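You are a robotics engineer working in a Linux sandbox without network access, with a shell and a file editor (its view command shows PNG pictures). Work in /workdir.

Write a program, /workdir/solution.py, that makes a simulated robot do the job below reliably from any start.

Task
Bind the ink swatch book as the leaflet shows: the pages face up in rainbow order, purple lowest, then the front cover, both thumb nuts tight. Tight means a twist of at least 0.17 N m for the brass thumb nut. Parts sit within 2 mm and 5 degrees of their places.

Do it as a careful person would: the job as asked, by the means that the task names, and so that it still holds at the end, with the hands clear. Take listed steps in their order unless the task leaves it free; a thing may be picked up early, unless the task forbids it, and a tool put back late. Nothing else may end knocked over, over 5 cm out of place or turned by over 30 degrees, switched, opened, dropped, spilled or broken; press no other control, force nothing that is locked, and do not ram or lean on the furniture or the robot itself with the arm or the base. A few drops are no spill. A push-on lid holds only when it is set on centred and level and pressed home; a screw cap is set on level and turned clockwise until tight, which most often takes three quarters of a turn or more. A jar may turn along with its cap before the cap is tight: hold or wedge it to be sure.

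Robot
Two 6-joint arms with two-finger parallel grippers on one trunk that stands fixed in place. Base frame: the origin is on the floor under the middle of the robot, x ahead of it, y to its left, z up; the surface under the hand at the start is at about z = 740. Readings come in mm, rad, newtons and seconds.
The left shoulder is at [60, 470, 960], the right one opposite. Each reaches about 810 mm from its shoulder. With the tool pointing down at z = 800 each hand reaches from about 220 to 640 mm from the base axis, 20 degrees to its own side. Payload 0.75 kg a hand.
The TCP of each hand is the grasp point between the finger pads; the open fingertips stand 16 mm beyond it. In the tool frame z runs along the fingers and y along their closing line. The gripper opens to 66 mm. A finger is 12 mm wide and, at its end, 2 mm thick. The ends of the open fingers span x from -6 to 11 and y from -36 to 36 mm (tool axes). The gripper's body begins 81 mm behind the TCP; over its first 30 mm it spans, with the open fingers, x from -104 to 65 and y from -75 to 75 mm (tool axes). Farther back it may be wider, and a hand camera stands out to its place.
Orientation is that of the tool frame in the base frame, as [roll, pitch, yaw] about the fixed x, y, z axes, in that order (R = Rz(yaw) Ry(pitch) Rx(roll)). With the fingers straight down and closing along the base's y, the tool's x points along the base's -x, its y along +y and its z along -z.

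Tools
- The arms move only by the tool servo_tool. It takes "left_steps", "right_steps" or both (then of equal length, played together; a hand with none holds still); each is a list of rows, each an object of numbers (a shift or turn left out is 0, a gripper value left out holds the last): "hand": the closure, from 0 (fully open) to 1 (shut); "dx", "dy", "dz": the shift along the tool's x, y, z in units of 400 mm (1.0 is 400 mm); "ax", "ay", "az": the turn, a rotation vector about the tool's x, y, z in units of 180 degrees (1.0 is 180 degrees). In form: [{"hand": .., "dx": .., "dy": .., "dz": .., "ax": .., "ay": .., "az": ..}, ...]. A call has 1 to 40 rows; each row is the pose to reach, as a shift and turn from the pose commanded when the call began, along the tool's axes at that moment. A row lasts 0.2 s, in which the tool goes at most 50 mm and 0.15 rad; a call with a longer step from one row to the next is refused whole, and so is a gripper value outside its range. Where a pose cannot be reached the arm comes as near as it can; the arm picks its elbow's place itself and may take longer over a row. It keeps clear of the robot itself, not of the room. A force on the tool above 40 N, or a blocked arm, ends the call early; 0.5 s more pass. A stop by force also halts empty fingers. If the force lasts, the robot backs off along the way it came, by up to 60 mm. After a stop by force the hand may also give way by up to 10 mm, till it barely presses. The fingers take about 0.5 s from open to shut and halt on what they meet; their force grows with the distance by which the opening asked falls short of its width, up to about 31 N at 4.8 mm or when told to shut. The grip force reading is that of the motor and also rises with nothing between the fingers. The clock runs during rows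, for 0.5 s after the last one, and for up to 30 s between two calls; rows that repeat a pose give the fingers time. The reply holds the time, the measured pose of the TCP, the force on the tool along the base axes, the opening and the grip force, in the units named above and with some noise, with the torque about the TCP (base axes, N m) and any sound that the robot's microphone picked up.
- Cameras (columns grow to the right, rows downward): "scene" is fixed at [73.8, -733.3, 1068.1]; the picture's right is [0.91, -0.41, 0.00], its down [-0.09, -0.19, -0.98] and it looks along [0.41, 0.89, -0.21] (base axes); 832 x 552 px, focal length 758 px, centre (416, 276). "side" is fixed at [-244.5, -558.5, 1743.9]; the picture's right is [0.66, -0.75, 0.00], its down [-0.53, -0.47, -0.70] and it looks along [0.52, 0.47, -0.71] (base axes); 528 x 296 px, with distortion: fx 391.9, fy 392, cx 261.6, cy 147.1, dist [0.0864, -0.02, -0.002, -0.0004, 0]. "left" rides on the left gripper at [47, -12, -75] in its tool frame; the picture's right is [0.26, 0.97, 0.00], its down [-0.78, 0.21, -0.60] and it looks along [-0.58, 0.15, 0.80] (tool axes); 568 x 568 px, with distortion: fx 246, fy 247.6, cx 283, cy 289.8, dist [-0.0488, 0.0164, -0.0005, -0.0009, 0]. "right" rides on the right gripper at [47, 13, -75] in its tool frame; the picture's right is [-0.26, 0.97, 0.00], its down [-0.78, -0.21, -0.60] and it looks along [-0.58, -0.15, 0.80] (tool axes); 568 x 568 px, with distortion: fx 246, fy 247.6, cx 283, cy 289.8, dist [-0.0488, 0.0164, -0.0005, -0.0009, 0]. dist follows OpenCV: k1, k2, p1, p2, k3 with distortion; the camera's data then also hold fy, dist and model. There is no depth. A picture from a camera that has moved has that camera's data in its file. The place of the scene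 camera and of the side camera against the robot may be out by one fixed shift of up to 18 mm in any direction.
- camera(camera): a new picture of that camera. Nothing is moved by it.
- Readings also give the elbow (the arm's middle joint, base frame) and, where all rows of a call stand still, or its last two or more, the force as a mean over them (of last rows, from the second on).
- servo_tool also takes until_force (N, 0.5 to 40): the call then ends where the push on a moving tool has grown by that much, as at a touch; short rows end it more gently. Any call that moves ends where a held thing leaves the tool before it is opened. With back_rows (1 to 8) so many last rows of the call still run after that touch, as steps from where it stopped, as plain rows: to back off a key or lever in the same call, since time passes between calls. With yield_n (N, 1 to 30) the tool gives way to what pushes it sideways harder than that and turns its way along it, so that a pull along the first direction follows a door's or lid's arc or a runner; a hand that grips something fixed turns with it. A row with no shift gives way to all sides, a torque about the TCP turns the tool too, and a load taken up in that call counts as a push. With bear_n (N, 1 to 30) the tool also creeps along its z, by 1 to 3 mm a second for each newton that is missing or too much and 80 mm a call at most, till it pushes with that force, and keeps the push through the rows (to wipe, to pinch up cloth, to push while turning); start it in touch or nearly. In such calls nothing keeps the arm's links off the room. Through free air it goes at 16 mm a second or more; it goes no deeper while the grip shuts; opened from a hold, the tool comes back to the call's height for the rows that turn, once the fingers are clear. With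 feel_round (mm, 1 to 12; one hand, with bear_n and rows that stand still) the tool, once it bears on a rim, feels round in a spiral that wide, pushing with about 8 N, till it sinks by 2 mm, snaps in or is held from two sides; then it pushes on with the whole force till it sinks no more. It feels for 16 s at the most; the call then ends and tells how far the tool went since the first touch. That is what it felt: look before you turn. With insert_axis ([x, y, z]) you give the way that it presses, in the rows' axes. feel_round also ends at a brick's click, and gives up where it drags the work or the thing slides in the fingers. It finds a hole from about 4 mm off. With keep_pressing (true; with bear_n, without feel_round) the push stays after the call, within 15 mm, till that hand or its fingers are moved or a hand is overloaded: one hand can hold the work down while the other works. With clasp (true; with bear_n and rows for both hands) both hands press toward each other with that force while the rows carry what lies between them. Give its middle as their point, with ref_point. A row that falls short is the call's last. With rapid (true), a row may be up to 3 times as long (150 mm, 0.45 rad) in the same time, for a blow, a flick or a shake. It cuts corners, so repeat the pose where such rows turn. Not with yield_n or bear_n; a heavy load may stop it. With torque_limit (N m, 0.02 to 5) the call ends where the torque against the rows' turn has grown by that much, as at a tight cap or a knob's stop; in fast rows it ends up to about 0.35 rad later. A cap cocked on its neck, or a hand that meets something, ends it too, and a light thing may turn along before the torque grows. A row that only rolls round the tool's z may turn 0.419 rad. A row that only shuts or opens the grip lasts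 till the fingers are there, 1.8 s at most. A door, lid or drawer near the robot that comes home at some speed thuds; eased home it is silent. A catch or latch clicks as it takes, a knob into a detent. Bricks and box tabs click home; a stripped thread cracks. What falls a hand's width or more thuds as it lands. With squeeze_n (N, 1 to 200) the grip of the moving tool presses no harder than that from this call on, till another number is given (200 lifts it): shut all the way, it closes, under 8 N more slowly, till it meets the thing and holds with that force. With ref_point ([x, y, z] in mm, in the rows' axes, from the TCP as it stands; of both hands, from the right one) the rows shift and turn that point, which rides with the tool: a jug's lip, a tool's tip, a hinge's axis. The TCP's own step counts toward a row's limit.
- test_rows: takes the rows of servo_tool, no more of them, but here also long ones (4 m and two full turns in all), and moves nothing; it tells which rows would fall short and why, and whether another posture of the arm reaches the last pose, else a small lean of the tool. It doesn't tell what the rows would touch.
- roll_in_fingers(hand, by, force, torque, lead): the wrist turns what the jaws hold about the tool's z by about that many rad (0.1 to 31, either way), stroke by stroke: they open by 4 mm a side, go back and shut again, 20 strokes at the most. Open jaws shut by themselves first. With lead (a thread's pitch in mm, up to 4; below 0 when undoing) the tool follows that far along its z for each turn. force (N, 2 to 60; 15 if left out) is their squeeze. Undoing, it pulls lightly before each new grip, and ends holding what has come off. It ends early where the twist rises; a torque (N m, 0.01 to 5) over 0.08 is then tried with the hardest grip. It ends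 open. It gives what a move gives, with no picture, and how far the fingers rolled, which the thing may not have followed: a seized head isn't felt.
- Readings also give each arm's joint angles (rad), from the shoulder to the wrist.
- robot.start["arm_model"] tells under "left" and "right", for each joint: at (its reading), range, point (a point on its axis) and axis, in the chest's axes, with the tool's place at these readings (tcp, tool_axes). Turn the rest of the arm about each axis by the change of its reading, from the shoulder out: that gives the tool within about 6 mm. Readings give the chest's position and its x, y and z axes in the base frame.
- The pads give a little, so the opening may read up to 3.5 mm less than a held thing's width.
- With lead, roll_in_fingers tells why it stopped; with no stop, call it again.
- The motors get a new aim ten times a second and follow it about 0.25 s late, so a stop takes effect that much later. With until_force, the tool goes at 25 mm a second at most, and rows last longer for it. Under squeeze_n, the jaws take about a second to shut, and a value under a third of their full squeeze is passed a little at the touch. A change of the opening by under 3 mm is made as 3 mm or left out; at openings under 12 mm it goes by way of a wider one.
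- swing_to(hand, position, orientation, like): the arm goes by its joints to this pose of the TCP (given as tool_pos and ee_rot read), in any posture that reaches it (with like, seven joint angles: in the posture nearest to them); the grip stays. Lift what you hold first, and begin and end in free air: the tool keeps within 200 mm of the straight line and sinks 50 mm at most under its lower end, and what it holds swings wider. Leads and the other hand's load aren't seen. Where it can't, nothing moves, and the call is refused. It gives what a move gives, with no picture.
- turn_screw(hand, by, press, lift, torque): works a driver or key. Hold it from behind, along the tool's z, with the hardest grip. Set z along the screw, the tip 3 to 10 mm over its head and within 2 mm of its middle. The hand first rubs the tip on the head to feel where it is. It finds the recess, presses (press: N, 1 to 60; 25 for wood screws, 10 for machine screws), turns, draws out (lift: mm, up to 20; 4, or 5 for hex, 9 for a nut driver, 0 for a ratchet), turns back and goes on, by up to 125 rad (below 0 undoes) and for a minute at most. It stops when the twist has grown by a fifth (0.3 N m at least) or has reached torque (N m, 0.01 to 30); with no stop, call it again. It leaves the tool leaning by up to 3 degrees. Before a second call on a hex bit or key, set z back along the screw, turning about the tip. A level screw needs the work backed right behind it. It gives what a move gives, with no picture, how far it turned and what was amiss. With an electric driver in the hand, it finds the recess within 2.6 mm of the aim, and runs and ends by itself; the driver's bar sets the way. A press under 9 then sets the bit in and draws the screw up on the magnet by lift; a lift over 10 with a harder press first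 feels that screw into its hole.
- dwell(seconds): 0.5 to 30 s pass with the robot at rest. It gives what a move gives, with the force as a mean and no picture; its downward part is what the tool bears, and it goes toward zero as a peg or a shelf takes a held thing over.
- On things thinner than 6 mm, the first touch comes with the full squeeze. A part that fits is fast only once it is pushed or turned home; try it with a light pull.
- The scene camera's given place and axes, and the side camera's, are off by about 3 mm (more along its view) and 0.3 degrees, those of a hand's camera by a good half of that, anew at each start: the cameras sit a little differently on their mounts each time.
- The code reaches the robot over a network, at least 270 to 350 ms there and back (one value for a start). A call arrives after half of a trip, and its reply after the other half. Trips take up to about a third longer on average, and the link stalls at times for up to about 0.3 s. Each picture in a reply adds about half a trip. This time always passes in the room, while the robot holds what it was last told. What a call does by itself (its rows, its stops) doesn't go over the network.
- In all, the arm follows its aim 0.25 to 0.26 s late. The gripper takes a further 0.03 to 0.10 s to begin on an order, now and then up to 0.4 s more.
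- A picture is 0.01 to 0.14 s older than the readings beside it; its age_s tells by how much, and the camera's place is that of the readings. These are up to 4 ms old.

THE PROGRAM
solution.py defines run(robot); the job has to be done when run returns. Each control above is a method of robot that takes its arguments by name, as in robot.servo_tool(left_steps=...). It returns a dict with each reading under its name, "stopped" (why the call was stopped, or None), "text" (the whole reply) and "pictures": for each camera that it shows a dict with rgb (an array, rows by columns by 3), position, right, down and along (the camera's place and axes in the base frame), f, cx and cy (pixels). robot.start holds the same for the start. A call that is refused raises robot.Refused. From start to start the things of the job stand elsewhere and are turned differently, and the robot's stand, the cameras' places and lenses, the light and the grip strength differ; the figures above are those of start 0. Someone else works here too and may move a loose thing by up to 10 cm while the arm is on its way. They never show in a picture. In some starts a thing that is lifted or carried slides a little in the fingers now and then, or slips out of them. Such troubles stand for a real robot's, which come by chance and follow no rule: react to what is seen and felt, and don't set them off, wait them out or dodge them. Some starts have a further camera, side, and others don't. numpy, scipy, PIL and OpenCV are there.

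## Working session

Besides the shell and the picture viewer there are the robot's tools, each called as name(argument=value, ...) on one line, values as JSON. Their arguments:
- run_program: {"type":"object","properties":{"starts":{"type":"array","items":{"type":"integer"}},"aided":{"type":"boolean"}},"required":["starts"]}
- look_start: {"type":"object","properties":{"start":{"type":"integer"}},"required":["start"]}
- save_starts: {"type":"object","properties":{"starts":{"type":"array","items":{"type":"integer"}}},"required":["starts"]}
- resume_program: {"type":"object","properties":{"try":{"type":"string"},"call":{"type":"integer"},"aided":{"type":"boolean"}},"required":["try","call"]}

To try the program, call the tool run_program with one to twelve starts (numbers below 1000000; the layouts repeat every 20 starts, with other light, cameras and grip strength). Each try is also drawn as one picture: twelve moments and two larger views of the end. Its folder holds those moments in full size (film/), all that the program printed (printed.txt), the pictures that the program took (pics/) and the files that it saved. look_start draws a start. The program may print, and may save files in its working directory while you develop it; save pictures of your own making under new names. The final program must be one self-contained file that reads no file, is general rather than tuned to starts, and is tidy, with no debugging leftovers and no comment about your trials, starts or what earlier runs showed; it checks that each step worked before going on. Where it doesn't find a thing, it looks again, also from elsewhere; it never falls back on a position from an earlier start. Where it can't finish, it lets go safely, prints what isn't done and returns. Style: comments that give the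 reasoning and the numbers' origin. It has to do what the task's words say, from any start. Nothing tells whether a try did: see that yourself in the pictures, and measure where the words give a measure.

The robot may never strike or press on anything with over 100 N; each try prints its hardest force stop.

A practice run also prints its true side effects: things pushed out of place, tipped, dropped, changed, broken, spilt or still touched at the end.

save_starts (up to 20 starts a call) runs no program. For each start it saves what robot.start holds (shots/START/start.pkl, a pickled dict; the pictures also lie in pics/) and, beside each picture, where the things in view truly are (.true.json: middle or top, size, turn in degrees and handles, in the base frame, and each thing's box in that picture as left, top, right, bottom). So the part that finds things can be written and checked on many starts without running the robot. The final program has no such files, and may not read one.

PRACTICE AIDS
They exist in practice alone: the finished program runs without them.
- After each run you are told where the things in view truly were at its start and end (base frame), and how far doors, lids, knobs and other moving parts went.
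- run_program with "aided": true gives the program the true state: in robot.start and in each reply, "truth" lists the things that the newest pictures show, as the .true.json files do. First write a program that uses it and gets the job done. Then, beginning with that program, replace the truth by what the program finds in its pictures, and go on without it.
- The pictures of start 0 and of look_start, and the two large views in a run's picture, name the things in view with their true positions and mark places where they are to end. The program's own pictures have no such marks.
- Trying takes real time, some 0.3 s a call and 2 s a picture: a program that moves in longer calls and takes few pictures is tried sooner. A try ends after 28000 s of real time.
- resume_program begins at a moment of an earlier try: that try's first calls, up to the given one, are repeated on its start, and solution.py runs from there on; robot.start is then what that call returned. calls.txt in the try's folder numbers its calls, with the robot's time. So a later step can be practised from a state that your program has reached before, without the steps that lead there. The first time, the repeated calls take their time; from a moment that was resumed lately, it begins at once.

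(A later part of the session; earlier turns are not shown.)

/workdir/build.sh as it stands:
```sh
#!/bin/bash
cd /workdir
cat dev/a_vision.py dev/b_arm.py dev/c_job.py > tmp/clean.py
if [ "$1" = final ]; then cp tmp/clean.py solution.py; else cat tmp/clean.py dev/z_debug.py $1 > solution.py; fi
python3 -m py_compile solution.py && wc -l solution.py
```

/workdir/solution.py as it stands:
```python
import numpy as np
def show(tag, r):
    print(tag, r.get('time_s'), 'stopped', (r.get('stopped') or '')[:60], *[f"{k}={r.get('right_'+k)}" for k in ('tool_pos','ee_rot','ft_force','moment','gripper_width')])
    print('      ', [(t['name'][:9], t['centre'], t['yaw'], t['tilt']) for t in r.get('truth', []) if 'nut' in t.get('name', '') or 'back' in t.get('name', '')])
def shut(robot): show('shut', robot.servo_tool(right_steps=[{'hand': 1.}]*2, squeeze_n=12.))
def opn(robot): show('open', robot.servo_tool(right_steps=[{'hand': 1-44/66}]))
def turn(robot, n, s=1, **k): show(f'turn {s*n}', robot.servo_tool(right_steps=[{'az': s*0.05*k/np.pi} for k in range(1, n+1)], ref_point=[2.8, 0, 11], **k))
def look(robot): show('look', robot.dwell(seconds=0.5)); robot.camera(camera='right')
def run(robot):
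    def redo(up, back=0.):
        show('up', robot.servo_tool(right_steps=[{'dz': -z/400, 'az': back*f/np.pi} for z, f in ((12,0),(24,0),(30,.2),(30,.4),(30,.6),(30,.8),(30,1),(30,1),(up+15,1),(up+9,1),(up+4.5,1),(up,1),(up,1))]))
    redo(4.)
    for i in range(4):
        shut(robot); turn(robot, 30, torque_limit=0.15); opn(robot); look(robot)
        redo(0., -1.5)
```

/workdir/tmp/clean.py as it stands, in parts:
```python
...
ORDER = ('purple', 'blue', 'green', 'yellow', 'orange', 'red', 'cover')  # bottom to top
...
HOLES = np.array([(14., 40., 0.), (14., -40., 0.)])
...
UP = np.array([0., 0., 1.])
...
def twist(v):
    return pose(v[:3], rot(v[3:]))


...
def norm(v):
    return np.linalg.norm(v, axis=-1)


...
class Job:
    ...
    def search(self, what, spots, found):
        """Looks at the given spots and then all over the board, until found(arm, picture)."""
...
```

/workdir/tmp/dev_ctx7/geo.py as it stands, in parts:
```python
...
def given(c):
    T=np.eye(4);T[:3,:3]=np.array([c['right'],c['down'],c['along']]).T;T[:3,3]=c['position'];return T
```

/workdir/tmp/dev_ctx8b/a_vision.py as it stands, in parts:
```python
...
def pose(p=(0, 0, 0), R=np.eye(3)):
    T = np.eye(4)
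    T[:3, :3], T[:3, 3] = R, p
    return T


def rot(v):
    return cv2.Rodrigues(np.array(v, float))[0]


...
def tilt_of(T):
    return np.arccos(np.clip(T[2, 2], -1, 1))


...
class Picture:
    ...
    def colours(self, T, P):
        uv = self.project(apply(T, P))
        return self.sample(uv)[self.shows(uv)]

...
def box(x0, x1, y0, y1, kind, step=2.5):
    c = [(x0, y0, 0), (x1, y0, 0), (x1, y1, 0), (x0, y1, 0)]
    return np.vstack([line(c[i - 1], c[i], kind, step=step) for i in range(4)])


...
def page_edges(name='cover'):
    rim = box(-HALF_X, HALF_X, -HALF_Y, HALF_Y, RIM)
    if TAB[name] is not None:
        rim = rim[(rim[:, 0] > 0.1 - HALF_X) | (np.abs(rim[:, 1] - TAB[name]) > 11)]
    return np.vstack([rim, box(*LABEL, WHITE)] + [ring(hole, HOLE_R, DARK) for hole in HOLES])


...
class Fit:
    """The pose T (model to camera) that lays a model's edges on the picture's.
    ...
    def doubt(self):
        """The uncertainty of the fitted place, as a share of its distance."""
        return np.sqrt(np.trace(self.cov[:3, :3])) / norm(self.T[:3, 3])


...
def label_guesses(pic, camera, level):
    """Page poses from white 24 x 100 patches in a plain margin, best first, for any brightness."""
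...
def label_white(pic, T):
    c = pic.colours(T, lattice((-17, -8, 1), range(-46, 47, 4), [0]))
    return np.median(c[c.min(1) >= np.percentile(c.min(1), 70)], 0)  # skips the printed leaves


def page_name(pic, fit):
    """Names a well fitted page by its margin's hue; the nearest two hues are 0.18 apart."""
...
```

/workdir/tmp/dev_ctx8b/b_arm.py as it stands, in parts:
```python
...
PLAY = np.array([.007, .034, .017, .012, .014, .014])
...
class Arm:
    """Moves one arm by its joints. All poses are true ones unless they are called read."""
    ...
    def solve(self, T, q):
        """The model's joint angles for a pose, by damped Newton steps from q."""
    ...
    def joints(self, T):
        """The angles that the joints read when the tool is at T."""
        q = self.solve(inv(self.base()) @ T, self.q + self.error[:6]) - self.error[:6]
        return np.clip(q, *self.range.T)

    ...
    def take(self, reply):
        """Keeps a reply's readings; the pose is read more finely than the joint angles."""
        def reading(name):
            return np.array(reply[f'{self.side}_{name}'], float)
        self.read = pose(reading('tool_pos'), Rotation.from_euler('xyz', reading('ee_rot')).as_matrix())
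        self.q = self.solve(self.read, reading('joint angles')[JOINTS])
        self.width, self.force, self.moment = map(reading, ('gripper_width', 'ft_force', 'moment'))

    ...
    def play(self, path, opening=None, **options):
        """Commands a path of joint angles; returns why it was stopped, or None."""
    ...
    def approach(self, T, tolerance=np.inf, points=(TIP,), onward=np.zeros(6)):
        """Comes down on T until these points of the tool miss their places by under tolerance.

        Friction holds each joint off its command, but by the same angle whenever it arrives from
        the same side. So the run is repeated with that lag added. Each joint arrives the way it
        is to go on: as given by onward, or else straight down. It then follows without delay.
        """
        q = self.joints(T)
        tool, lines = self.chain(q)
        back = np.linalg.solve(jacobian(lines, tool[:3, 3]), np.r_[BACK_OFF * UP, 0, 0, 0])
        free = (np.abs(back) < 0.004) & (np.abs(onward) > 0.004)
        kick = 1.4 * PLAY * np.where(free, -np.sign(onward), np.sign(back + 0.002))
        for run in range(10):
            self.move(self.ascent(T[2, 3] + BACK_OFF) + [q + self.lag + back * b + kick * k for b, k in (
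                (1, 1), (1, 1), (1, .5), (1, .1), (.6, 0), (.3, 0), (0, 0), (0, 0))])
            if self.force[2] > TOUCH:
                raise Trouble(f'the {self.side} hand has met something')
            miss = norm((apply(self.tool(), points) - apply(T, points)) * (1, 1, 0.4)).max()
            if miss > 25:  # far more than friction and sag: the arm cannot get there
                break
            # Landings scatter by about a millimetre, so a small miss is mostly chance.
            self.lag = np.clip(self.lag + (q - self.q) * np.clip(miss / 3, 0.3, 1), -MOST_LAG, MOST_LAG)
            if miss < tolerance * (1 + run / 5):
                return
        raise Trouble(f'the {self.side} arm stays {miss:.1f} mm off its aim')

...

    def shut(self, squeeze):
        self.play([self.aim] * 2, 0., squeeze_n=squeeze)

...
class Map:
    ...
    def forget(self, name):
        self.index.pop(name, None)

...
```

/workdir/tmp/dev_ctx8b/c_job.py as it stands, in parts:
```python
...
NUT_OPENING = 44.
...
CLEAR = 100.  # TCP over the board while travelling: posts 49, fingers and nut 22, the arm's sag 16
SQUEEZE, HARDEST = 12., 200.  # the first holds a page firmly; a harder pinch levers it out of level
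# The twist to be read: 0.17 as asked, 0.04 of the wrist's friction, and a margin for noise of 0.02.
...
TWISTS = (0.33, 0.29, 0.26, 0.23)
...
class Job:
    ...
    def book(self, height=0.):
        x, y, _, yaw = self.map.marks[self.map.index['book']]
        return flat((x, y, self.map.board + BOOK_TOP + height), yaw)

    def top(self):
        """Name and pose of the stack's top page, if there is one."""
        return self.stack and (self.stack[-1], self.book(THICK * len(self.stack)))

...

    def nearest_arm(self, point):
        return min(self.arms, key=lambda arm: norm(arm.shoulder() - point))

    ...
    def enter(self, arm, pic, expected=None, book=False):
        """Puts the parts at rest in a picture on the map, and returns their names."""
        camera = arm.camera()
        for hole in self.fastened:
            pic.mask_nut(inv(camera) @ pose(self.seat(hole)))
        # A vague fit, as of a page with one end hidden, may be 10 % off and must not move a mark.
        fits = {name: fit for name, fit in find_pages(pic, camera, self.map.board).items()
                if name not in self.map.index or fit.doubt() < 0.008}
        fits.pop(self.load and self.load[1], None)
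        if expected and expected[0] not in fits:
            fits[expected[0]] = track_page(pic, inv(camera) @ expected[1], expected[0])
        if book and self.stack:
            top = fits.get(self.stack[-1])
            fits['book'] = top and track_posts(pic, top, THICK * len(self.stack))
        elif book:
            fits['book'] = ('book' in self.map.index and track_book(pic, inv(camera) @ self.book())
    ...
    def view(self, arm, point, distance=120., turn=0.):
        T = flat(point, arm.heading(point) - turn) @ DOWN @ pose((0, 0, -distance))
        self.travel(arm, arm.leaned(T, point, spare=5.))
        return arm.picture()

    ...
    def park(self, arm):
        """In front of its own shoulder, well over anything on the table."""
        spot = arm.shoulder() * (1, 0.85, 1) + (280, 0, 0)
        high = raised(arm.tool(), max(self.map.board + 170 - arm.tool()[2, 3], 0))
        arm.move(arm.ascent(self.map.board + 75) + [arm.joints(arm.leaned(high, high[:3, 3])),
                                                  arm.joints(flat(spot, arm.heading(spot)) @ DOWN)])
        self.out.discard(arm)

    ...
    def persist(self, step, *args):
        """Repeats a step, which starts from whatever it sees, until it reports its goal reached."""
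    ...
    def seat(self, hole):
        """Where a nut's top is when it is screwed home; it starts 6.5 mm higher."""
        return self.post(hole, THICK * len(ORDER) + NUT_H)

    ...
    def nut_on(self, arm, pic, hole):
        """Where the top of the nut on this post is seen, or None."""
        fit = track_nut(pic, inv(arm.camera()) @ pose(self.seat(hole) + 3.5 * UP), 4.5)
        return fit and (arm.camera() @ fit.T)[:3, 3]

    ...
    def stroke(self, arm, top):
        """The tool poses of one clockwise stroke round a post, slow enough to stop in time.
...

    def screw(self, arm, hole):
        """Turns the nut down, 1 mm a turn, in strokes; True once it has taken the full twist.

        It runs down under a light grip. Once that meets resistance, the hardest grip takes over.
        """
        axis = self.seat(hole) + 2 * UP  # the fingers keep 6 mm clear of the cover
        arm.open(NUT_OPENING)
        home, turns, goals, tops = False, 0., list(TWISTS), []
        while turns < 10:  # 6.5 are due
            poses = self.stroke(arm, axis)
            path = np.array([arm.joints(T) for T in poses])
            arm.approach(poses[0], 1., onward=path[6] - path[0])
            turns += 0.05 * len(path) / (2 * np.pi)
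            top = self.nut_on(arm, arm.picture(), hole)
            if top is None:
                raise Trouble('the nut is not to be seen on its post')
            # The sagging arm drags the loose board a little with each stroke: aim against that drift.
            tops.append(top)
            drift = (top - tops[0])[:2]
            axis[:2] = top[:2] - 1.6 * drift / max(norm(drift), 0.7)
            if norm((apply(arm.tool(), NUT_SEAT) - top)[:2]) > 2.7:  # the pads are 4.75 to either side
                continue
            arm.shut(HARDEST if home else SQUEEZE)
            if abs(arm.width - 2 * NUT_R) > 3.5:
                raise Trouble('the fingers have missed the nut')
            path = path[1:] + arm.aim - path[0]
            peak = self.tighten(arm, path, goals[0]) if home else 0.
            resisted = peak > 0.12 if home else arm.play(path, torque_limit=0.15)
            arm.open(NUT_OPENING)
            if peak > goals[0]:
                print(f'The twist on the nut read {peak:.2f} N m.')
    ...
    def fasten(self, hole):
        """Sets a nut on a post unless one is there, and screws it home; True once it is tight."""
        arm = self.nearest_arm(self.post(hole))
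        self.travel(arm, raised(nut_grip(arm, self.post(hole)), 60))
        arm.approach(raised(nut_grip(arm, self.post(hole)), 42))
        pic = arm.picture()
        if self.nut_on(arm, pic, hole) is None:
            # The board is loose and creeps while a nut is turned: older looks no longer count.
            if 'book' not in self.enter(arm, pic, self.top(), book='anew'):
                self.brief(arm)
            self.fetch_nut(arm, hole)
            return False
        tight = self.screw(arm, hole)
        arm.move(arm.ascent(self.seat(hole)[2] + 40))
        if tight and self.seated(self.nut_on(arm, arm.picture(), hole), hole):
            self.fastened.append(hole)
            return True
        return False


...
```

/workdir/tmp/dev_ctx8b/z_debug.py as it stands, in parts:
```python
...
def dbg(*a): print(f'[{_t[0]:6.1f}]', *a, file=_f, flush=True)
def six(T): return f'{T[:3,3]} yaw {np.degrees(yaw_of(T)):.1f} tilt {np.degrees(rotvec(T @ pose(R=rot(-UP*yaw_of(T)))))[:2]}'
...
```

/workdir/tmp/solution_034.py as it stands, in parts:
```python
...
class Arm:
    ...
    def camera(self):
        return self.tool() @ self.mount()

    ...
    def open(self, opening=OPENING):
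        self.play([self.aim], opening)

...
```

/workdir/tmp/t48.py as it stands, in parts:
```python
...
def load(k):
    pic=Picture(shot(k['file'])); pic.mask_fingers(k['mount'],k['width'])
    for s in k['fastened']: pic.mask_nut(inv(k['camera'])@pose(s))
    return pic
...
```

```bash
cd /workdir; cat > tmp/t63.py <<'E'
import sys,json,cv2,numpy as np,importlib.util,glob
spec=importlib.util.spec_from_file_location('s',sys.argv[1]); s=importlib.util.module_from_spec(spec); spec.loader.exec_module(s)
np.set_printoptions(precision=1,suppress=True)
rng=np.random.default_rng(0)
for f in sys.argv[2:]:
  shot=json.load(open(f[:-4]+'.json')); shot['rgb']=cv2.imread(f)[...,::-1]
  for k in range(8):
    pic=s.Picture(shot); camera=pic.given@s.pose(R=s.rot(rng.normal(size=3)*0.04*(k>0))); board=750.
    dark=cv2.morphologyEx(np.uint8(pic.img.max(-1)<50),cv2.MORPH_OPEN,np.ones((9,9))); pic.free[cv2.dilate(dark,np.ones((7,7)))>0]=0
    for T in s.label_guesses(pic,camera,board+s.PAGE_TOP):
        fit=s.Fit(pic,T,s.page_edges()); name=s.page_name(pic,fit)
        if name is None: continue
        W=camera@fit.T
        around = pic.colours(fit.T, s.box(-36, 36, -75, 75, s.ANY, 6)[:, :3]) / s.label_white(pic, fit.T)
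        print(f.split('/')[-1],k,name,W[:3,3],'tilt',round(np.degrees(s.tilt_of(W))),'share',round(fit.share,2),'doubt',round(fit.doubt(),4),'white',np.mean(around.min(1) > 0.85).round(2),len(around))
E
python3 tmp/t63.py tmp/solution_034.py runs/034_start309/pics/1224_left.png; sed -n '/^def page_name/,/^def find_pages/p' dev/a_vision.py
```

```text
1224_left.png 0 cover [769.4  12.9 759.2] tilt 4 share 0.8 doubt 0.0077 white 0.36 74
1224_left.png 0 cover [768.9  12.9 759.5] tilt 4 share 0.8 doubt 0.0078 white 0.36 74
1224_left.png 0 cover [769.2  12.9 759.3] tilt 4 share 0.8 doubt 0.0077 white 0.36 74
1224_left.png 0 cover [770.2  12.9 758.7] tilt 4 share 0.81 doubt 0.0076 white 0.36 74
1224_left.png 0 cover [820.1 192.6 732.5] tilt 13 share 0.77 doubt 0.0087 white 0.34 67
1224_left.png 0 cover [770.2  12.9 758.8] tilt 4 share 0.81 doubt 0.0076 white 0.36 74
1224_left.png 1 cover [769.5   1.2 758.6] tilt 4 share 0.81 doubt 0.0076 white 0.36 74
1224_left.png 1 cover [769.6   1.2 758.6] tilt 4 share 0.81 doubt 0.0075 white 0.36 74
1224_left.png 1 cover [795.8 169.3 745.1] tilt 5 share 0.7 doubt 0.013 white 0.29 68
1224_left.png 1 cover [768.8   1.3 759. ] tilt 4 share 0.81 doubt 0.0076 white 0.36 74
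1224_left.png 1 cover [769.5   1.2 758.6] tilt 4 share 0.81 doubt 0.0075 white 0.36 74
1224_left.png 1 cover [822.2 178.9 731. ] tilt 11 share 0.77 doubt 0.0085 white 0.34 67
1224_left.png 1 cover [769.6   1.2 758.5] tilt 4 share 0.81 doubt 0.0076 white 0.36 74
1224_left.png 2 cover [757.5  30.1 737.4] tilt 2 share 0.81 doubt 0.0076 white 0.36 74
1224_left.png 2 cover [755.7  30.2 738.6] tilt 2 share 0.8 doubt 0.0081 white 0.36 74
1224_left.png 2 orange [822.3 212.1 736.6] tilt 19 share 0.73 doubt 0.0066 white 0.69 71
1224_left.png 2 cover [756.1  30.2 738.3] tilt 2 share 0.8 doubt 0.0079 white 0.36 74
1224_left.png 2 cover [757.4  30.1 737.5] tilt 2 share 0.8 doubt 0.0077 white 0.36 74
1224_left.png 2 orange [825.4 213.4 735. ] tilt 21 share 0.73 doubt 0.0053 white 0.68 72
1224_left.png 2 orange [825.5 213.5 734.9] tilt 21 share 0.73 doubt 0.0053 white 0.68 72
1224_left.png 2 cover [758.2  30.1 737. ] tilt 2 share 0.81 doubt 0.0075 white 0.36 74
1224_left.png 3 cover [780.8   6.1 780.6] tilt 7 share 0.81 doubt 0.0076 white 0.36 74
1224_left.png 3 cover [780.8   6.1 780.5] tilt 7 share 0.81 doubt 0.0075 white 0.36 74
1224_left.png 3 cover [780.7   6.1 780.6] tilt 7 share 0.81 doubt 0.0076 white 0.36 74
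1224_left.png 3 cover [831.9 183.9 756.8] tilt 13 share 0.75 doubt 0.0084 white 0.34 67
1224_left.png 3 cover [781.    6.1 780.5] tilt 7 share 0.81 doubt 0.0075 white 0.36 74
1224_left.png 3 cover [781.7   5.9 780.1] tilt 7 share 0.82 doubt 0.0077 white 0.35 74
1224_left.png 4 cover [788.9  26.9 798.1] tilt 9 share 0.81 doubt 0.0076 white 0.36 74
1224_left.png 4 cover [788.9  26.9 798.1] tilt 9 share 0.81 doubt 0.0076 white 0.36 74
1224_left.png 4 cover [788.3  26.9 798.4] tilt 9 share 0.81 doubt 0.0077 white 0.36 74
1224_left.png 5 cover [777.1   9.3 772.7] tilt 6 share 0.81 doubt 0.0076 white 0.36 74
1224_left.png 5 cover [777.4   9.2 772.6] tilt 6 share 0.81 doubt 0.0075 white 0.36 74
1224_left.png 5 cover [777.3   9.2 772.6] tilt 6 share 0.81 doubt 0.0076 white 0.36 74
1224_left.png 5 cover [825.8 187.5 746. ] tilt 11 share 0.75 doubt 0.0083 white 0.34 67
1224_left.png 5 cover [777.5   9.2 772.6] tilt 6 share 0.81 doubt 0.0075 white 0.36 74
1224_left.png 5 cover [778.6   9.  772. ] tilt 6 share 0.81 doubt 0.0075 white 0.35 74
1224_left.png 5 red [789.3   8.1 802.2] tilt 16 share 0.72 doubt 0.0076 white 0.66 74
1224_left.png 6 cover [763.3  29.  750.1] tilt 4 share 0.79 doubt 0.0081 white 0.36 74
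1224_left.png 6 cover [762.4  29.  750.6] tilt 3 share 0.8 doubt 0.0081 white 0.36 74
1224_left.png 6 cover [762.5  29.  750.6] tilt 4 share 0.8 doubt 0.0081 white 0.36 74
1224_left.png 6 cover [763.7  29.  749.9] tilt 4 share 0.8 doubt 0.0078 white 0.36 74
1224_left.png 6 cover [763.9  29.  749.7] tilt 4 share 0.8 doubt 0.0078 white 0.36 74
1224_left.png 7 cover [810.5 172.9 707.7] tilt 9 share 0.75 doubt 0.0082 white 0.35 68
1224_left.png 7 cover [759.   -3.9 740.4] tilt 1 share 0.81 doubt 0.0075 white 0.36 74
1224_left.png 7 cover [758.1  -3.8 741. ] tilt 1 share 0.8 doubt 0.0076 white 0.36 74
1224_left.png 7 cover [758.4  -3.9 740.8] tilt 1 share 0.81 doubt 0.0075 white 0.36 74
1224_left.png 7 cover [812.2 173.7 706.8] tilt 10 share 0.77 doubt 0.0087 white 0.34 67
1224_left.png 7 orange [838.3 174.1 733.2] tilt 20 share 0.74 doubt 0.0054 white 0.68 72
1224_left.png 7 cover [758.   -3.8 741. ] tilt 1 share 0.81 doubt 0.0076 white 0.36 74
1224_left.png 7 cover [825.4 178.3 698.9] tilt 15 share 0.78 doubt 0.006 white 0.32 68
1224_left.png 7 cover [759.5  -4.  740.1] tilt 1 share 0.82 doubt 0.0074 white 0.35 74
1224_left.png 7 orange [838.7 174.2 732.9] tilt 20 share 0.73 doubt 0.0052 white 0.68 72
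def page_name(pic, fit):
    """Names a well fitted page by its margin's hue; the nearest two hues are 0.18 apart."""
    margin = pic.colours(fit.T, MARGIN)
    if fit.share < 0.7 or fit.seen < 100 or len(margin) < 3:
        return None
    error = norm(unit(np.median(margin, 0) / label_white(pic, fit.T)) - unit(list(TINT.values())))
    return ORDER[np.argmin(error)] if error.min() < 0.13 else None


def find_pages(pic, camera, board):
```

```bash
cd /workdir; python3 - <<'E'
import re
p='dev/c_job.py'; s=open(p).read()
def rep(a,b):
    global s
    assert s.count(a)==1,a
    s=s.replace(a,b)
rep('''    def nearest_arm(self, point):''','''    def at_hand(self, T):
        """Parts lie within 210 mm of the book and may be moved by 100; farther off is only the leaflet."""
        return 'book' not in self.map.index or norm((T - self.book())[:2, 3]) < 310

    def nearest_arm(self, point):''')
rep('''                if name not in self.map.index or fit.doubt() < 0.008}''',
    '''                if self.at_hand(camera @ fit.T) and (name not in self.map.index or fit.doubt() < 0.008)}''')
rep('''    def screw(self, arm, hole):
        """Turns the nut down, 1 mm a turn, in strokes; True once it has taken the full twist.

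        It runs down under a light grip. Once that meets resistance, the hardest grip takes over.
        """
        axis = self.seat(hole) + 2 * UP  # the fingers keep 6 mm clear of the cover
        arm.open(NUT_OPENING)
        home, turns, goals, tops = False, 0., list(TWISTS), []
        while turns < 10:  # 6.5 are due
            poses = self.stroke(arm, axis)
            path = np.array([arm.joints(T) for T in poses])
            arm.approach(poses[0], 1., onward=path[6] - path[0])
''','''    def screw(self, arm, hole, top):
        """Turns the nut down, 1 mm a turn, in strokes; True once it has taken the full twist.

        It runs down under a light grip. Once that meets resistance, the hardest grip takes over.
        A finger end can wedge between the cover and the knurl of a nut that is still high, so the
        ends follow the nut down 1 mm above that gap, and keep 6 mm clear of the cover.
        """
        axis = self.seat(hole)
        arm.open(NUT_OPENING)
        home, turns, goals, tops = False, 0., list(TWISTS), []
        while turns < 10:  # 6.5 are due
            axis[2] = max(top[2] + 1, self.seat(hole)[2] + 2)
            poses = self.stroke(arm, axis)
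            path = np.array([arm.joints(T) for T in poses])
            slack = arm.approach(poses[0], 1., onward=path[6] - path[0])
''')
rep('''            arm.shut(HARDEST if home else SQUEEZE)''','''            arm.shut(HARDEST if home else SQUEEZE, EASE * slack)''')
rep('''SQUEEZE, HARDEST = 12., 200.''','''EASE = 1.
SQUEEZE, HARDEST = 12., 200.''')
rep('''        if self.nut_on(arm, pic, hole) is None:
''','''        top = self.nut_on(arm, pic, hole)
        if top is None:
''')
rep('''self.screw(arm, hole)''','''self.screw(arm, hole, top)''')
open(p,'w').write(s)
p='dev/b_arm.py'; s=open(p).read()
rep('''            if miss < tolerance * (1 + run / 5):
                return
''','''            if miss < tolerance * (1 + run / 5):
                return PLAY / 2 * np.sign(kick) * ~free
''')
rep('''    def shut(self, squeeze):
        self.play([self.aim] * 2, 0., squeeze_n=squeeze)''','''    def shut(self, squeeze, slack=0.):
        self.play([self.aim + slack] * 2, 0., squeeze_n=squeeze)''')
open(p,'w').write(s)
E
cat > dev/x10.py <<'E'
def _run(robot):
    global EASE
    now = robot.start
    robot.start = pickle.load(open('/workdir/shots/309/start.pkl', 'rb'))
    j = Job(robot); arm = j.arms[1]
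    for a in j.arms: a.take(now)
    r = robot.servo_tool(right_steps=[{'dz': -z / 400} for z in (10, 25, 45, 70, 70)])
    goal = pose(np.array(r['right_tool_pos']) + 15 * UP, Rotation.from_euler('xyz', r['right_ee_rot']).as_matrix())
    arm.take(robot.swing_to(hand='right', position=goal[:3, 3].tolist(), orientation=r['right_ee_rot'], like=r['right_joint angles']))
    arm.aim = arm.solve(goal, arm.q); j.out = {arm}
    for n in ORDER: j.map.forget(n)
    j.stack = list(ORDER); j.rests = {}
    for turn, d in ((0, 110), (0.8, 85), (-0.8, 85), (0.3, 60), (-1.4, 60)):
        pic = j.view(arm, np.array([370., 35, 786]), d, turn * arm.sense)
        dbg(j.enter(arm, pic, 'book' in j.map.index and j.top(), book=True))
    dbg(six(j.book())); j.fastened = [HOLES[0]]
    shut, count = Arm.shut, [0]
    def alternate(s, squeeze, slack=0.):
        count[0] += 1; on = (count[0] - 1) // 5 % 2 == 0; dbg('EASE', on, slack * 1e3)
        shut(s, squeeze, slack * on)
    Arm.shut = alternate
    j.persist(j.fasten, HOLES[1]); print('two')
    j.park(arm)
E
./build.sh dev/x10.py
```

```text
1685 solution.py
```

save_starts(starts=[309])

```text
shots/309: start.pkl, pics/000_scene.true.json, pics/000_right.true.json, pics/000_left.true.json, pics/000_side.true.json
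```

resume_program(try="034_start309", call=485)

```text
start 309: the program crashed; ended at 1337 s after 54 calls; force stops 0; side effects: none; picture: runs/039_start309/film.png
truly, at the start (base frame, mm): purple swatch page middle [366.0, -155.0, 761.0], turned -90.0 degrees; blue swatch page middle [454.0, 225.0, 761.0], turned -90.0 degrees; green swatch page middle [278.0, -155.0, 761.0], turned -90.0 degrees; yellow swatch page middle [278.0, 225.0, 761.0], turned -90.0 degrees; orange swatch page middle [454.0, -155.0, 761.0], turned -90.0 degrees; red swatch page middle [366.0, 225.0, 761.0], turned -90.0 degrees; front cover middle [462.0, 35.0, 761.0], turned -90.0 degrees; brass thumb nut middle [282.0, 75.0, 757.0], turned -90.0 degrees; brass thumb nut middle [282.0, -5.0, 757.0], turned -90.0 degrees; back cover with posts middle [370.0, 35.0, 780.0], turned -90.0 degrees; swatch book board middle [370.0, 35.0, 753.0], turned -90.0 degrees; leaflet middle [651.0, 78.0, 873.0], turned -94.0 degrees; leaf-stamped t-shirt middle [398.0, -406.0, 770.0], its own corners (two of the hem, then the upper outer ends) [[417.0, -358.0, 742.0], [412.0, -423.0, 741.0], [415.0, -490.0, 741.0], [359.0, -344.0, 741.0]], the middle of its top edge [387.0, -459.0, 767.0], 21% lying open
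truly, at the end (base frame, mm): purple swatch page middle [366.0, 35.0, 767.0], turned -90.0 degrees; blue swatch page middle [366.0, 36.0, 770.0], turned -90.0 degrees; green swatch page middle [366.0, 36.0, 773.0], turned -90.0 degrees; yellow swatch page middle [365.0, 36.0, 776.0], turned -90.0 degrees; orange swatch page middle [365.0, 36.0, 779.0], turned -90.0 degrees; red swatch page middle [365.0, 37.0, 782.0], turned -90.0 degrees; front cover middle [369.0, 37.0, 785.0], turned -90.0 degrees; brass thumb nut middle [385.0, -4.0, 799.0], turned 160.0 degrees; brass thumb nut middle [384.0, 76.0, 794.0], turned -107.0 degrees; leaf-stamped t-shirt middle [398.0, -406.0, 770.0], its own corners (two of the hem, then the upper outer ends) [[417.0, -358.0, 742.0], [412.0, -423.0, 741.0], [415.0, -490.0, 741.0], [359.0, -344.0, 741.0]], the middle of its top edge [387.0, -459.0, 767.0], 21% lying open; back cover with posts middle [370.0, 36.0, 780.0], turned -90.0 degrees; swatch book board middle [370.0, 35.0, 753.0], turned -90.0 degrees; folded yellow t-shirt middle [350.0, -715.0, 771.0], turned -89.0 degrees; folded yellow t-shirt middle [360.0, -711.0, 750.0], turned -91.0 degrees; leaflet middle [651.0, 78.0, 873.0], turned -94.0 degrees
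Trying again: the left arm stays 312.9 mm off its aim
Trying again: the left arm stays 314.3 mm off its aim
Trying again: the left arm stays 313.6 mm off its aim
Trying again: the left arm stays 313.6 mm off its aim
Trying again: the left arm stays 313.2 mm off its aim
Trying again: the left arm stays 313.7 mm off its aim
Trying again: the left arm stays 312.5 mm off its aim
Trying again: the left arm stays 313.7 mm off its aim
Trying again: the left arm stays 312.4 mm off its aim
Trying again: the left arm stays 312.6 mm off its aim
Trying again: the left arm stays 314.3 mm off its aim
Trying again: the left arm stays 313.8 mm off its aim
Traceback (most recent call last):
  File "solution.py", line 1641, in run
    try: _run(Spy(robot))
         ~~~~^^^^^^^^^^^^
  File "solution.py", line 1684, in _run
    j.persist(j.fasten, HOLES[1]); print('two')
    ~~~~~~~~~^^^^^^^^^^^^^^^^^^^^
  File "solution.py", line 1249, in persist
    raise Trouble('it failed again and again')
<run_path>.Trouble: it failed again and again
```

```bash
cd /workdir; head -40 runs/039_start309/dbg.txt | cut -c1-220
```

```text
[   0.0]     saw red(0.97,[-0.  -0.1  0.2]) yellow(1.00,[ 0.  0. -0.]) orange(1.00,[-0.7  1.   1.4]) cover(0.94,[ 1.   0.2 -1.7]) | marks 4
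[   0.0]     saw purple(0.97,[-0.1 -0.   0.3]) cover(0.96,[-1.1 -1.6  1.7]) green(0.99,[0. 0. 0.]) orange(0.99,[ 1.3 -0.  -0.7]) | marks 6
[1196.1]    #5 picture right
[1196.1]     saw  | marks 6
[1196.1] set()
[1200.8]    #8 picture right
[1200.8]     saw cover(0.85,[-0.  0.  0.]) book(0.29,[-0.  0.  0.]) | marks 8
[1200.8] {'book', 'cover'}
[1206.8]    #11 picture right
[1206.8]     saw cover(0.71,[ 0.   0.1 -0.3]) book(0.16,[-0.1  0.2 -0.3]) | marks 8
[1206.8] {'book', 'cover'}
[1211.9]    #14 picture right
[1211.9]     saw cover(0.76,[-0.1 -0.2  0. ]) book(0.12,[-0.3 -0.1  0. ]) | marks 8
[1211.9] {'book', 'cover'}
[1218.2]    #17 picture right
[1218.2]     saw cover(0.84,[0.1 0.1 1.2]) book(0.00,[ 0.5 -0.   1.3]) | marks 8
[1218.2] {'book', 'cover'}
[1218.2] [366.8   40.99 766.74] yaw -0.6 tilt [0. 0.]
[1218.2] CHECKPOINT 17
[1218.2] FASTEN [ 14. -40.   0.] [380.39   0.84 800.74]
[1231.5] RECOVER <run_path>.Trouble: the left arm stays 312.9 mm off its aim
[1232.7]   open went [-0.39  0.01 -0.41  0.08  0.14 -0.  ] #21 F [0.7, 0.5, 0.9] M [0.02, 0.02, -0.04] w 66.0 g 0.0
[1232.7] CHECKPOINT 21
[1232.7] FASTEN [ 14. -40.   0.] [380.39   0.84 800.74]
[1240.0] RECOVER <run_path>.Trouble: the left arm stays 314.3 mm off its aim
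[1240.9]   open went [-0.27  0.08 -0.18  0.12 -0.04  0.06] #24 F [1.1, -0.5, 2.2] M [0.05, 0.07, -0.04] w 66.0 g 0.0
[1240.9] CHECKPOINT 24
[1240.9] FASTEN [ 14. -40.   0.] [380.39   0.84 800.74]
[1252.6] RECOVER <run_path>.Trouble: the left arm stays 313.6 mm off its aim
[1253.6]   open went [-0.3   0.09 -0.3  -0.    0.   -0.  ] #27 F [1.3, -0.3, 2.3] M [0.04, 0.08, 0.02] w 66.0 g 0.1
[1253.6] CHECKPOINT 27
[1253.6] FASTEN [ 14. -40.   0.] [380.39   0.84 800.74]
[1260.8] RECOVER <run_path>.Trouble: the left arm stays 313.6 mm off its aim
[1261.8]   open went [-0.18 -0.01 -0.19  0.11  0.02  0.  ] #30 F [-0.6, 0.4, 1.0] M [-0.03, 0.04, 0.01] w 66.0 g 0.1
[1261.8] CHECKPOINT 30
[1261.8] FASTEN [ 14. -40.   0.] [380.39   0.84 800.74]
[1269.0] RECOVER <run_path>.Trouble: the left arm stays 313.2 mm off its aim
[1270.0]   open went [-0.3   0.09 -0.3  -0.    0.   -0.  ] #33 F [1.4, 0.2, 2.3] M [0.07, 0.07, 0.01] w 66.0 g 0.1
[1270.0] CHECKPOINT 33
[1270.0] FASTEN [ 14. -40.   0.] [380.39   0.84 800.74]
```

```bash
cd /workdir; sed -i 's/    j.stack = list(ORDER); j.rests = {}/    j.stack = list(ORDER); j.rests = {}; j.nearest_arm = lambda p: arm/' dev/x10.py; ./build.sh dev/x10.py
```

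```text
1685 solution.py
```

resume_program(try="034_start309", call=485)

```text
start 309: the program crashed; ended at 1219 s after 17 calls; force stops 0; side effects: none; picture: runs/040_start309/film.png
truly, at the start (base frame, mm): purple swatch page middle [366.0, -155.0, 761.0], turned -90.0 degrees; blue swatch page middle [454.0, 225.0, 761.0], turned -90.0 degrees; green swatch page middle [278.0, -155.0, 761.0], turned -90.0 degrees; yellow swatch page middle [278.0, 225.0, 761.0], turned -90.0 degrees; orange swatch page middle [454.0, -155.0, 761.0], turned -90.0 degrees; red swatch page middle [366.0, 225.0, 761.0], turned -90.0 degrees; front cover middle [462.0, 35.0, 761.0], turned -90.0 degrees; brass thumb nut middle [282.0, 75.0, 757.0], turned -90.0 degrees; brass thumb nut middle [282.0, -5.0, 757.0], turned -90.0 degrees; back cover with posts middle [370.0, 35.0, 780.0], turned -90.0 degrees; swatch book board middle [370.0, 35.0, 753.0], turned -90.0 degrees; leaflet middle [651.0, 78.0, 873.0], turned -94.0 degrees; leaf-stamped t-shirt middle [398.0, -406.0, 770.0], its own corners (two of the hem, then the upper outer ends) [[417.0, -358.0, 742.0], [412.0, -423.0, 741.0], [415.0, -490.0, 741.0], [359.0, -344.0, 741.0]], the middle of its top edge [387.0, -459.0, 767.0], 21% lying open
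truly, at the end (base frame, mm): purple swatch page middle [366.0, 35.0, 767.0], turned -90.0 degrees; blue swatch page middle [366.0, 36.0, 770.0], turned -90.0 degrees; green swatch page middle [366.0, 36.0, 773.0], turned -90.0 degrees; yellow swatch page middle [365.0, 36.0, 776.0], turned -90.0 degrees; orange swatch page middle [365.0, 36.0, 779.0], turned -90.0 degrees; red swatch page middle [365.0, 37.0, 782.0], turned -90.0 degrees; front cover middle [369.0, 37.0, 785.0], turned -90.0 degrees; brass thumb nut middle [385.0, -4.0, 799.0], turned 160.0 degrees; brass thumb nut middle [384.0, 76.0, 794.0], turned -107.0 degrees; back cover with posts middle [370.0, 36.0, 780.0], turned -90.0 degrees; swatch book board middle [370.0, 35.0, 753.0], turned -90.0 degrees; leaflet middle [651.0, 78.0, 873.0], turned -94.0 degrees; leaf-stamped t-shirt middle [398.0, -406.0, 770.0], its own corners (two of the hem, then the upper outer ends) [[417.0, -358.0, 742.0], [412.0, -423.0, 741.0], [415.0, -490.0, 741.0], [359.0, -344.0, 741.0]], the middle of its top edge [387.0, -459.0, 767.0], 21% lying open
Traceback (most recent call last):
  File "solution.py", line 1641, in run
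    try: _run(Spy(robot))
         ~~~~^^^^^^^^^^^^
  File "solution.py", line 1684, in _run
    j.persist(j.fasten, HOLES[1]); print('two')
    ~~~~~~~~~^^^^^^^^^^^^^^^^^^^^
  File "solution.py", line 1244, in persist
    if step(*args):
       ~~~~^^^^^^^
  File "solution.py", line 1592, in g
    if before: before(self, *a, **k)
               ~~~~~~^^^^^^^^^^^^^^^
  File "solution.py", line 1637, in <lambda>
    wrap(Job, 'fasten', lambda s, h: checkpoint(s))
                                     ~~~~~~~~~~^^^
  File "solution.py", line 1627, in checkpoint
    pickle.dump(st, open(f'state{n}.pkl', 'wb')); dbg('CHECKPOINT', n)
    ~~~~~~~~~~~^^^^^^^^^^^^^^^^^^^^^^^^^^^^^^^^^
AttributeError: Can't get local object '_run.<locals>.<lambda>'
```

```bash
cd /workdir; d=$(ls -d runs/04*_start309 | tail -1); cat > tmp/t64.py <<'E'
import re,sys,numpy as np
np.set_printoptions(precision=1,suppress=True)
line=''
for l in open(sys.argv[1]+'/dbg.txt'):
    m=re.search(r'approach \w+ \[(.*?)\] x (\d+) miss \[(.*?)\]',l)
    if m: aim=np.array(m.group(1).split(),float); print(line); line=f'x{m.group(2)} land {np.array(m.group(3).split(),float)[:3]}'
    m=re.search(r'nut_on \(array\(\[(.*?)\].*?array\(\[(.*?)\]',l)
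    if m: line+=f' nut {np.array(m.group(1).split(","),float)} in tool {np.array(m.group(2).split(","),float)}'
    m=re.search(r'EASE (\w+)',l)
    if m: line+=' E'+m.group(1)[0]
    m=re.search(r'shut went \[(.*?)\].* F (\[.*?\]).* w ([\d.]+) g ([\d.]+)',l)
    if m: line+=f' shut {np.array(m.group(1).split(),float)[:3]} g{m.group(4)}'; st=None
    m=re.search(r'stroke (None|stopped.{13}) \[(.*?)\].* w ([\d.]+)',l)
    if m: st=(m.group(1)[:4],float(m.group(2).split()[2])-aim[2])
    m=re.search(r'open went \[(.*?)\]',l)
    if m and 'shut' in line: line+=f' {st[0]} {st[1]:.1f} open {np.array(m.group(1).split(),float)[:3]}'
print(line)
E
python3 tmp/t64.py $d; cat $d/printed.txt
```

```text
Traceback (most recent call last):
  File "solution.py", line 1641, in run
    try: _run(Spy(robot))
         ~~~~^^^^^^^^^^^^
  File "solution.py", line 1684, in _run
    j.persist(j.fasten, HOLES[1]); print('two')
    ~~~~~~~~~^^^^^^^^^^^^^^^^^^^^
  File "solution.py", line 1244, in persist
    if step(*args):
       ~~~~^^^^^^^
  File "solution.py", line 1592, in g
    if before: before(self, *a, **k)
               ~~~~~~^^^^^^^^^^^^^^^
  File "solution.py", line 1637, in <lambda>
    wrap(Job, 'fasten', lambda s, h: checkpoint(s))
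                                     ~~~~~~~~~~^^^
  File "solution.py", line 1627, in checkpoint
    pickle.dump(st, open(f'state{n}.pkl', 'wb')); dbg('CHECKPOINT', n)
    ~~~~~~~~~~~^^^^^^^^^^^^^^^^^^^^^^^^^^^^^^^^^
AttributeError: Can't get local object '_run.<locals>.<lambda>'
```

```bash
cd /workdir; sed -i 's/j.nearest_arm = lambda p: arm/Job.nearest_arm = lambda s, p: arm/' dev/x10.py; ./build.sh dev/x10.py
```

```text
1685 solution.py
```

resume_program(try="034_start309", call=485)

```text
start 309: the program crashed; ended at 1723 s after 213 calls; force stops 0; side effects: none; picture: runs/041_start309/film.png
truly, at the start (base frame, mm): purple swatch page middle [366.0, -155.0, 761.0], turned -90.0 degrees; blue swatch page middle [454.0, 225.0, 761.0], turned -90.0 degrees; green swatch page middle [278.0, -155.0, 761.0], turned -90.0 degrees; yellow swatch page middle [278.0, 225.0, 761.0], turned -90.0 degrees; orange swatch page middle [454.0, -155.0, 761.0], turned -90.0 degrees; red swatch page middle [366.0, 225.0, 761.0], turned -90.0 degrees; front cover middle [462.0, 35.0, 761.0], turned -90.0 degrees; brass thumb nut middle [282.0, 75.0, 757.0], turned -90.0 degrees; brass thumb nut middle [282.0, -5.0, 757.0], turned -90.0 degrees; back cover with posts middle [370.0, 35.0, 780.0], turned -90.0 degrees; swatch book board middle [370.0, 35.0, 753.0], turned -90.0 degrees; leaflet middle [651.0, 78.0, 873.0], turned -94.0 degrees; leaf-stamped t-shirt middle [398.0, -406.0, 770.0], its own corners (two of the hem, then the upper outer ends) [[417.0, -358.0, 742.0], [412.0, -423.0, 741.0], [415.0, -490.0, 741.0], [359.0, -344.0, 741.0]], the middle of its top edge [387.0, -459.0, 767.0], 21% lying open
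truly, at the end (base frame, mm): purple swatch page middle [365.0, 34.0, 767.0], turned -90.0 degrees; blue swatch page middle [365.0, 35.0, 770.0], turned -90.0 degrees; green swatch page middle [365.0, 35.0, 773.0], turned -90.0 degrees; yellow swatch page middle [365.0, 35.0, 776.0], turned -90.0 degrees; orange swatch page middle [365.0, 35.0, 779.0], turned -90.0 degrees; red swatch page middle [365.0, 36.0, 782.0], turned -90.0 degrees; front cover middle [369.0, 36.0, 785.0], turned -90.0 degrees; brass thumb nut middle [384.0, -5.0, 796.0], turned -152.0 degrees; brass thumb nut middle [384.0, 75.0, 794.0], turned -107.0 degrees; back cover with posts middle [369.0, 35.0, 780.0], turned -90.0 degrees; swatch book board middle [370.0, 35.0, 753.0], turned -90.0 degrees; leaflet middle [651.0, 78.0, 873.0], turned -94.0 degrees; leaf-stamped t-shirt middle [398.0, -406.0, 770.0], its own corners (two of the hem, then the upper outer ends) [[417.0, -358.0, 742.0], [412.0, -423.0, 741.0], [415.0, -490.0, 741.0], [359.0, -344.0, 741.0]], the middle of its top edge [387.0, -459.0, 767.0], 21% lying open
Trying again: the fingers have missed the nut
Trying again: the fingers have missed the nut
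Trying again: the fingers have missed the nut
Trying again: the fingers have missed the nut
Trying again: the fingers have missed the nut
Trying again: the fingers have missed the nut
Trying again: the fingers have missed the nut
Trying again: the fingers have missed the nut
Trying again: the fingers have missed the nut
Trying again: the fingers have missed the nut
Trying again: the fingers have missed the nut
Trying again: the fingers have missed the nut
Traceback (most recent call last):
  File "solution.py", line 1641, in run
    try: _run(Spy(robot))
         ~~~~^^^^^^^^^^^^
  File "solution.py", line 1684, in _run
    j.persist(j.fasten, HOLES[1]); print('two')
    ~~~~~~~~~^^^^^^^^^^^^^^^^^^^^
  File "solution.py", line 1249, in persist
    raise Trouble('it failed again and again')
<run_path>.Trouble: it failed again and again
```

```bash
cd /workdir; d=$(ls -d runs/04*_start309 | tail -1); python3 tmp/t64.py $d; cat $d/printed.txt
```

```text
x1 land [-2.2 -0.6 -4.2] nut [ 1.3 -0.5  6.6] in tool [-2.6 -2.7 29.7]
Trying again: the fingers have missed the nut
Trying again: the fingers have missed the nut
Trying again: the fingers have missed the nut
Trying again: the fingers have missed the nut
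Trying again: the fingers have missed the nut
Trying again: the fingers have missed the nut
Trying again: the fingers have missed the nut
Trying again: the fingers have missed the nut
Trying again: the fingers have missed the nut
Trying again: the fingers have missed the nut
Trying again: the fingers have missed the nut
Trying again: the fingers have missed the nut
Traceback (most recent call last):
  File "solution.py", line 1641, in run
    try: _run(Spy(robot))
         ~~~~^^^^^^^^^^^^
  File "solution.py", line 1684, in _run
    j.persist(j.fasten, HOLES[1]); print('two')
    ~~~~~~~~~^^^^^^^^^^^^^^^^^^^^
  File "solution.py", line 1249, in persist
    raise Trouble('it failed again and again')
<run_path>.Trouble: it failed again and againTraceback (most recent call last):
  File "/workdir/tmp/t64.py", line 16, in <module>
    if m and 'shut' in line: line+=f' {st[0]} {st[1]:.1f} open {np.array(m.group(1).split(),float)[:3]}'
                                       ~~^^^
TypeError: 'NoneType' object is not subscriptable
```

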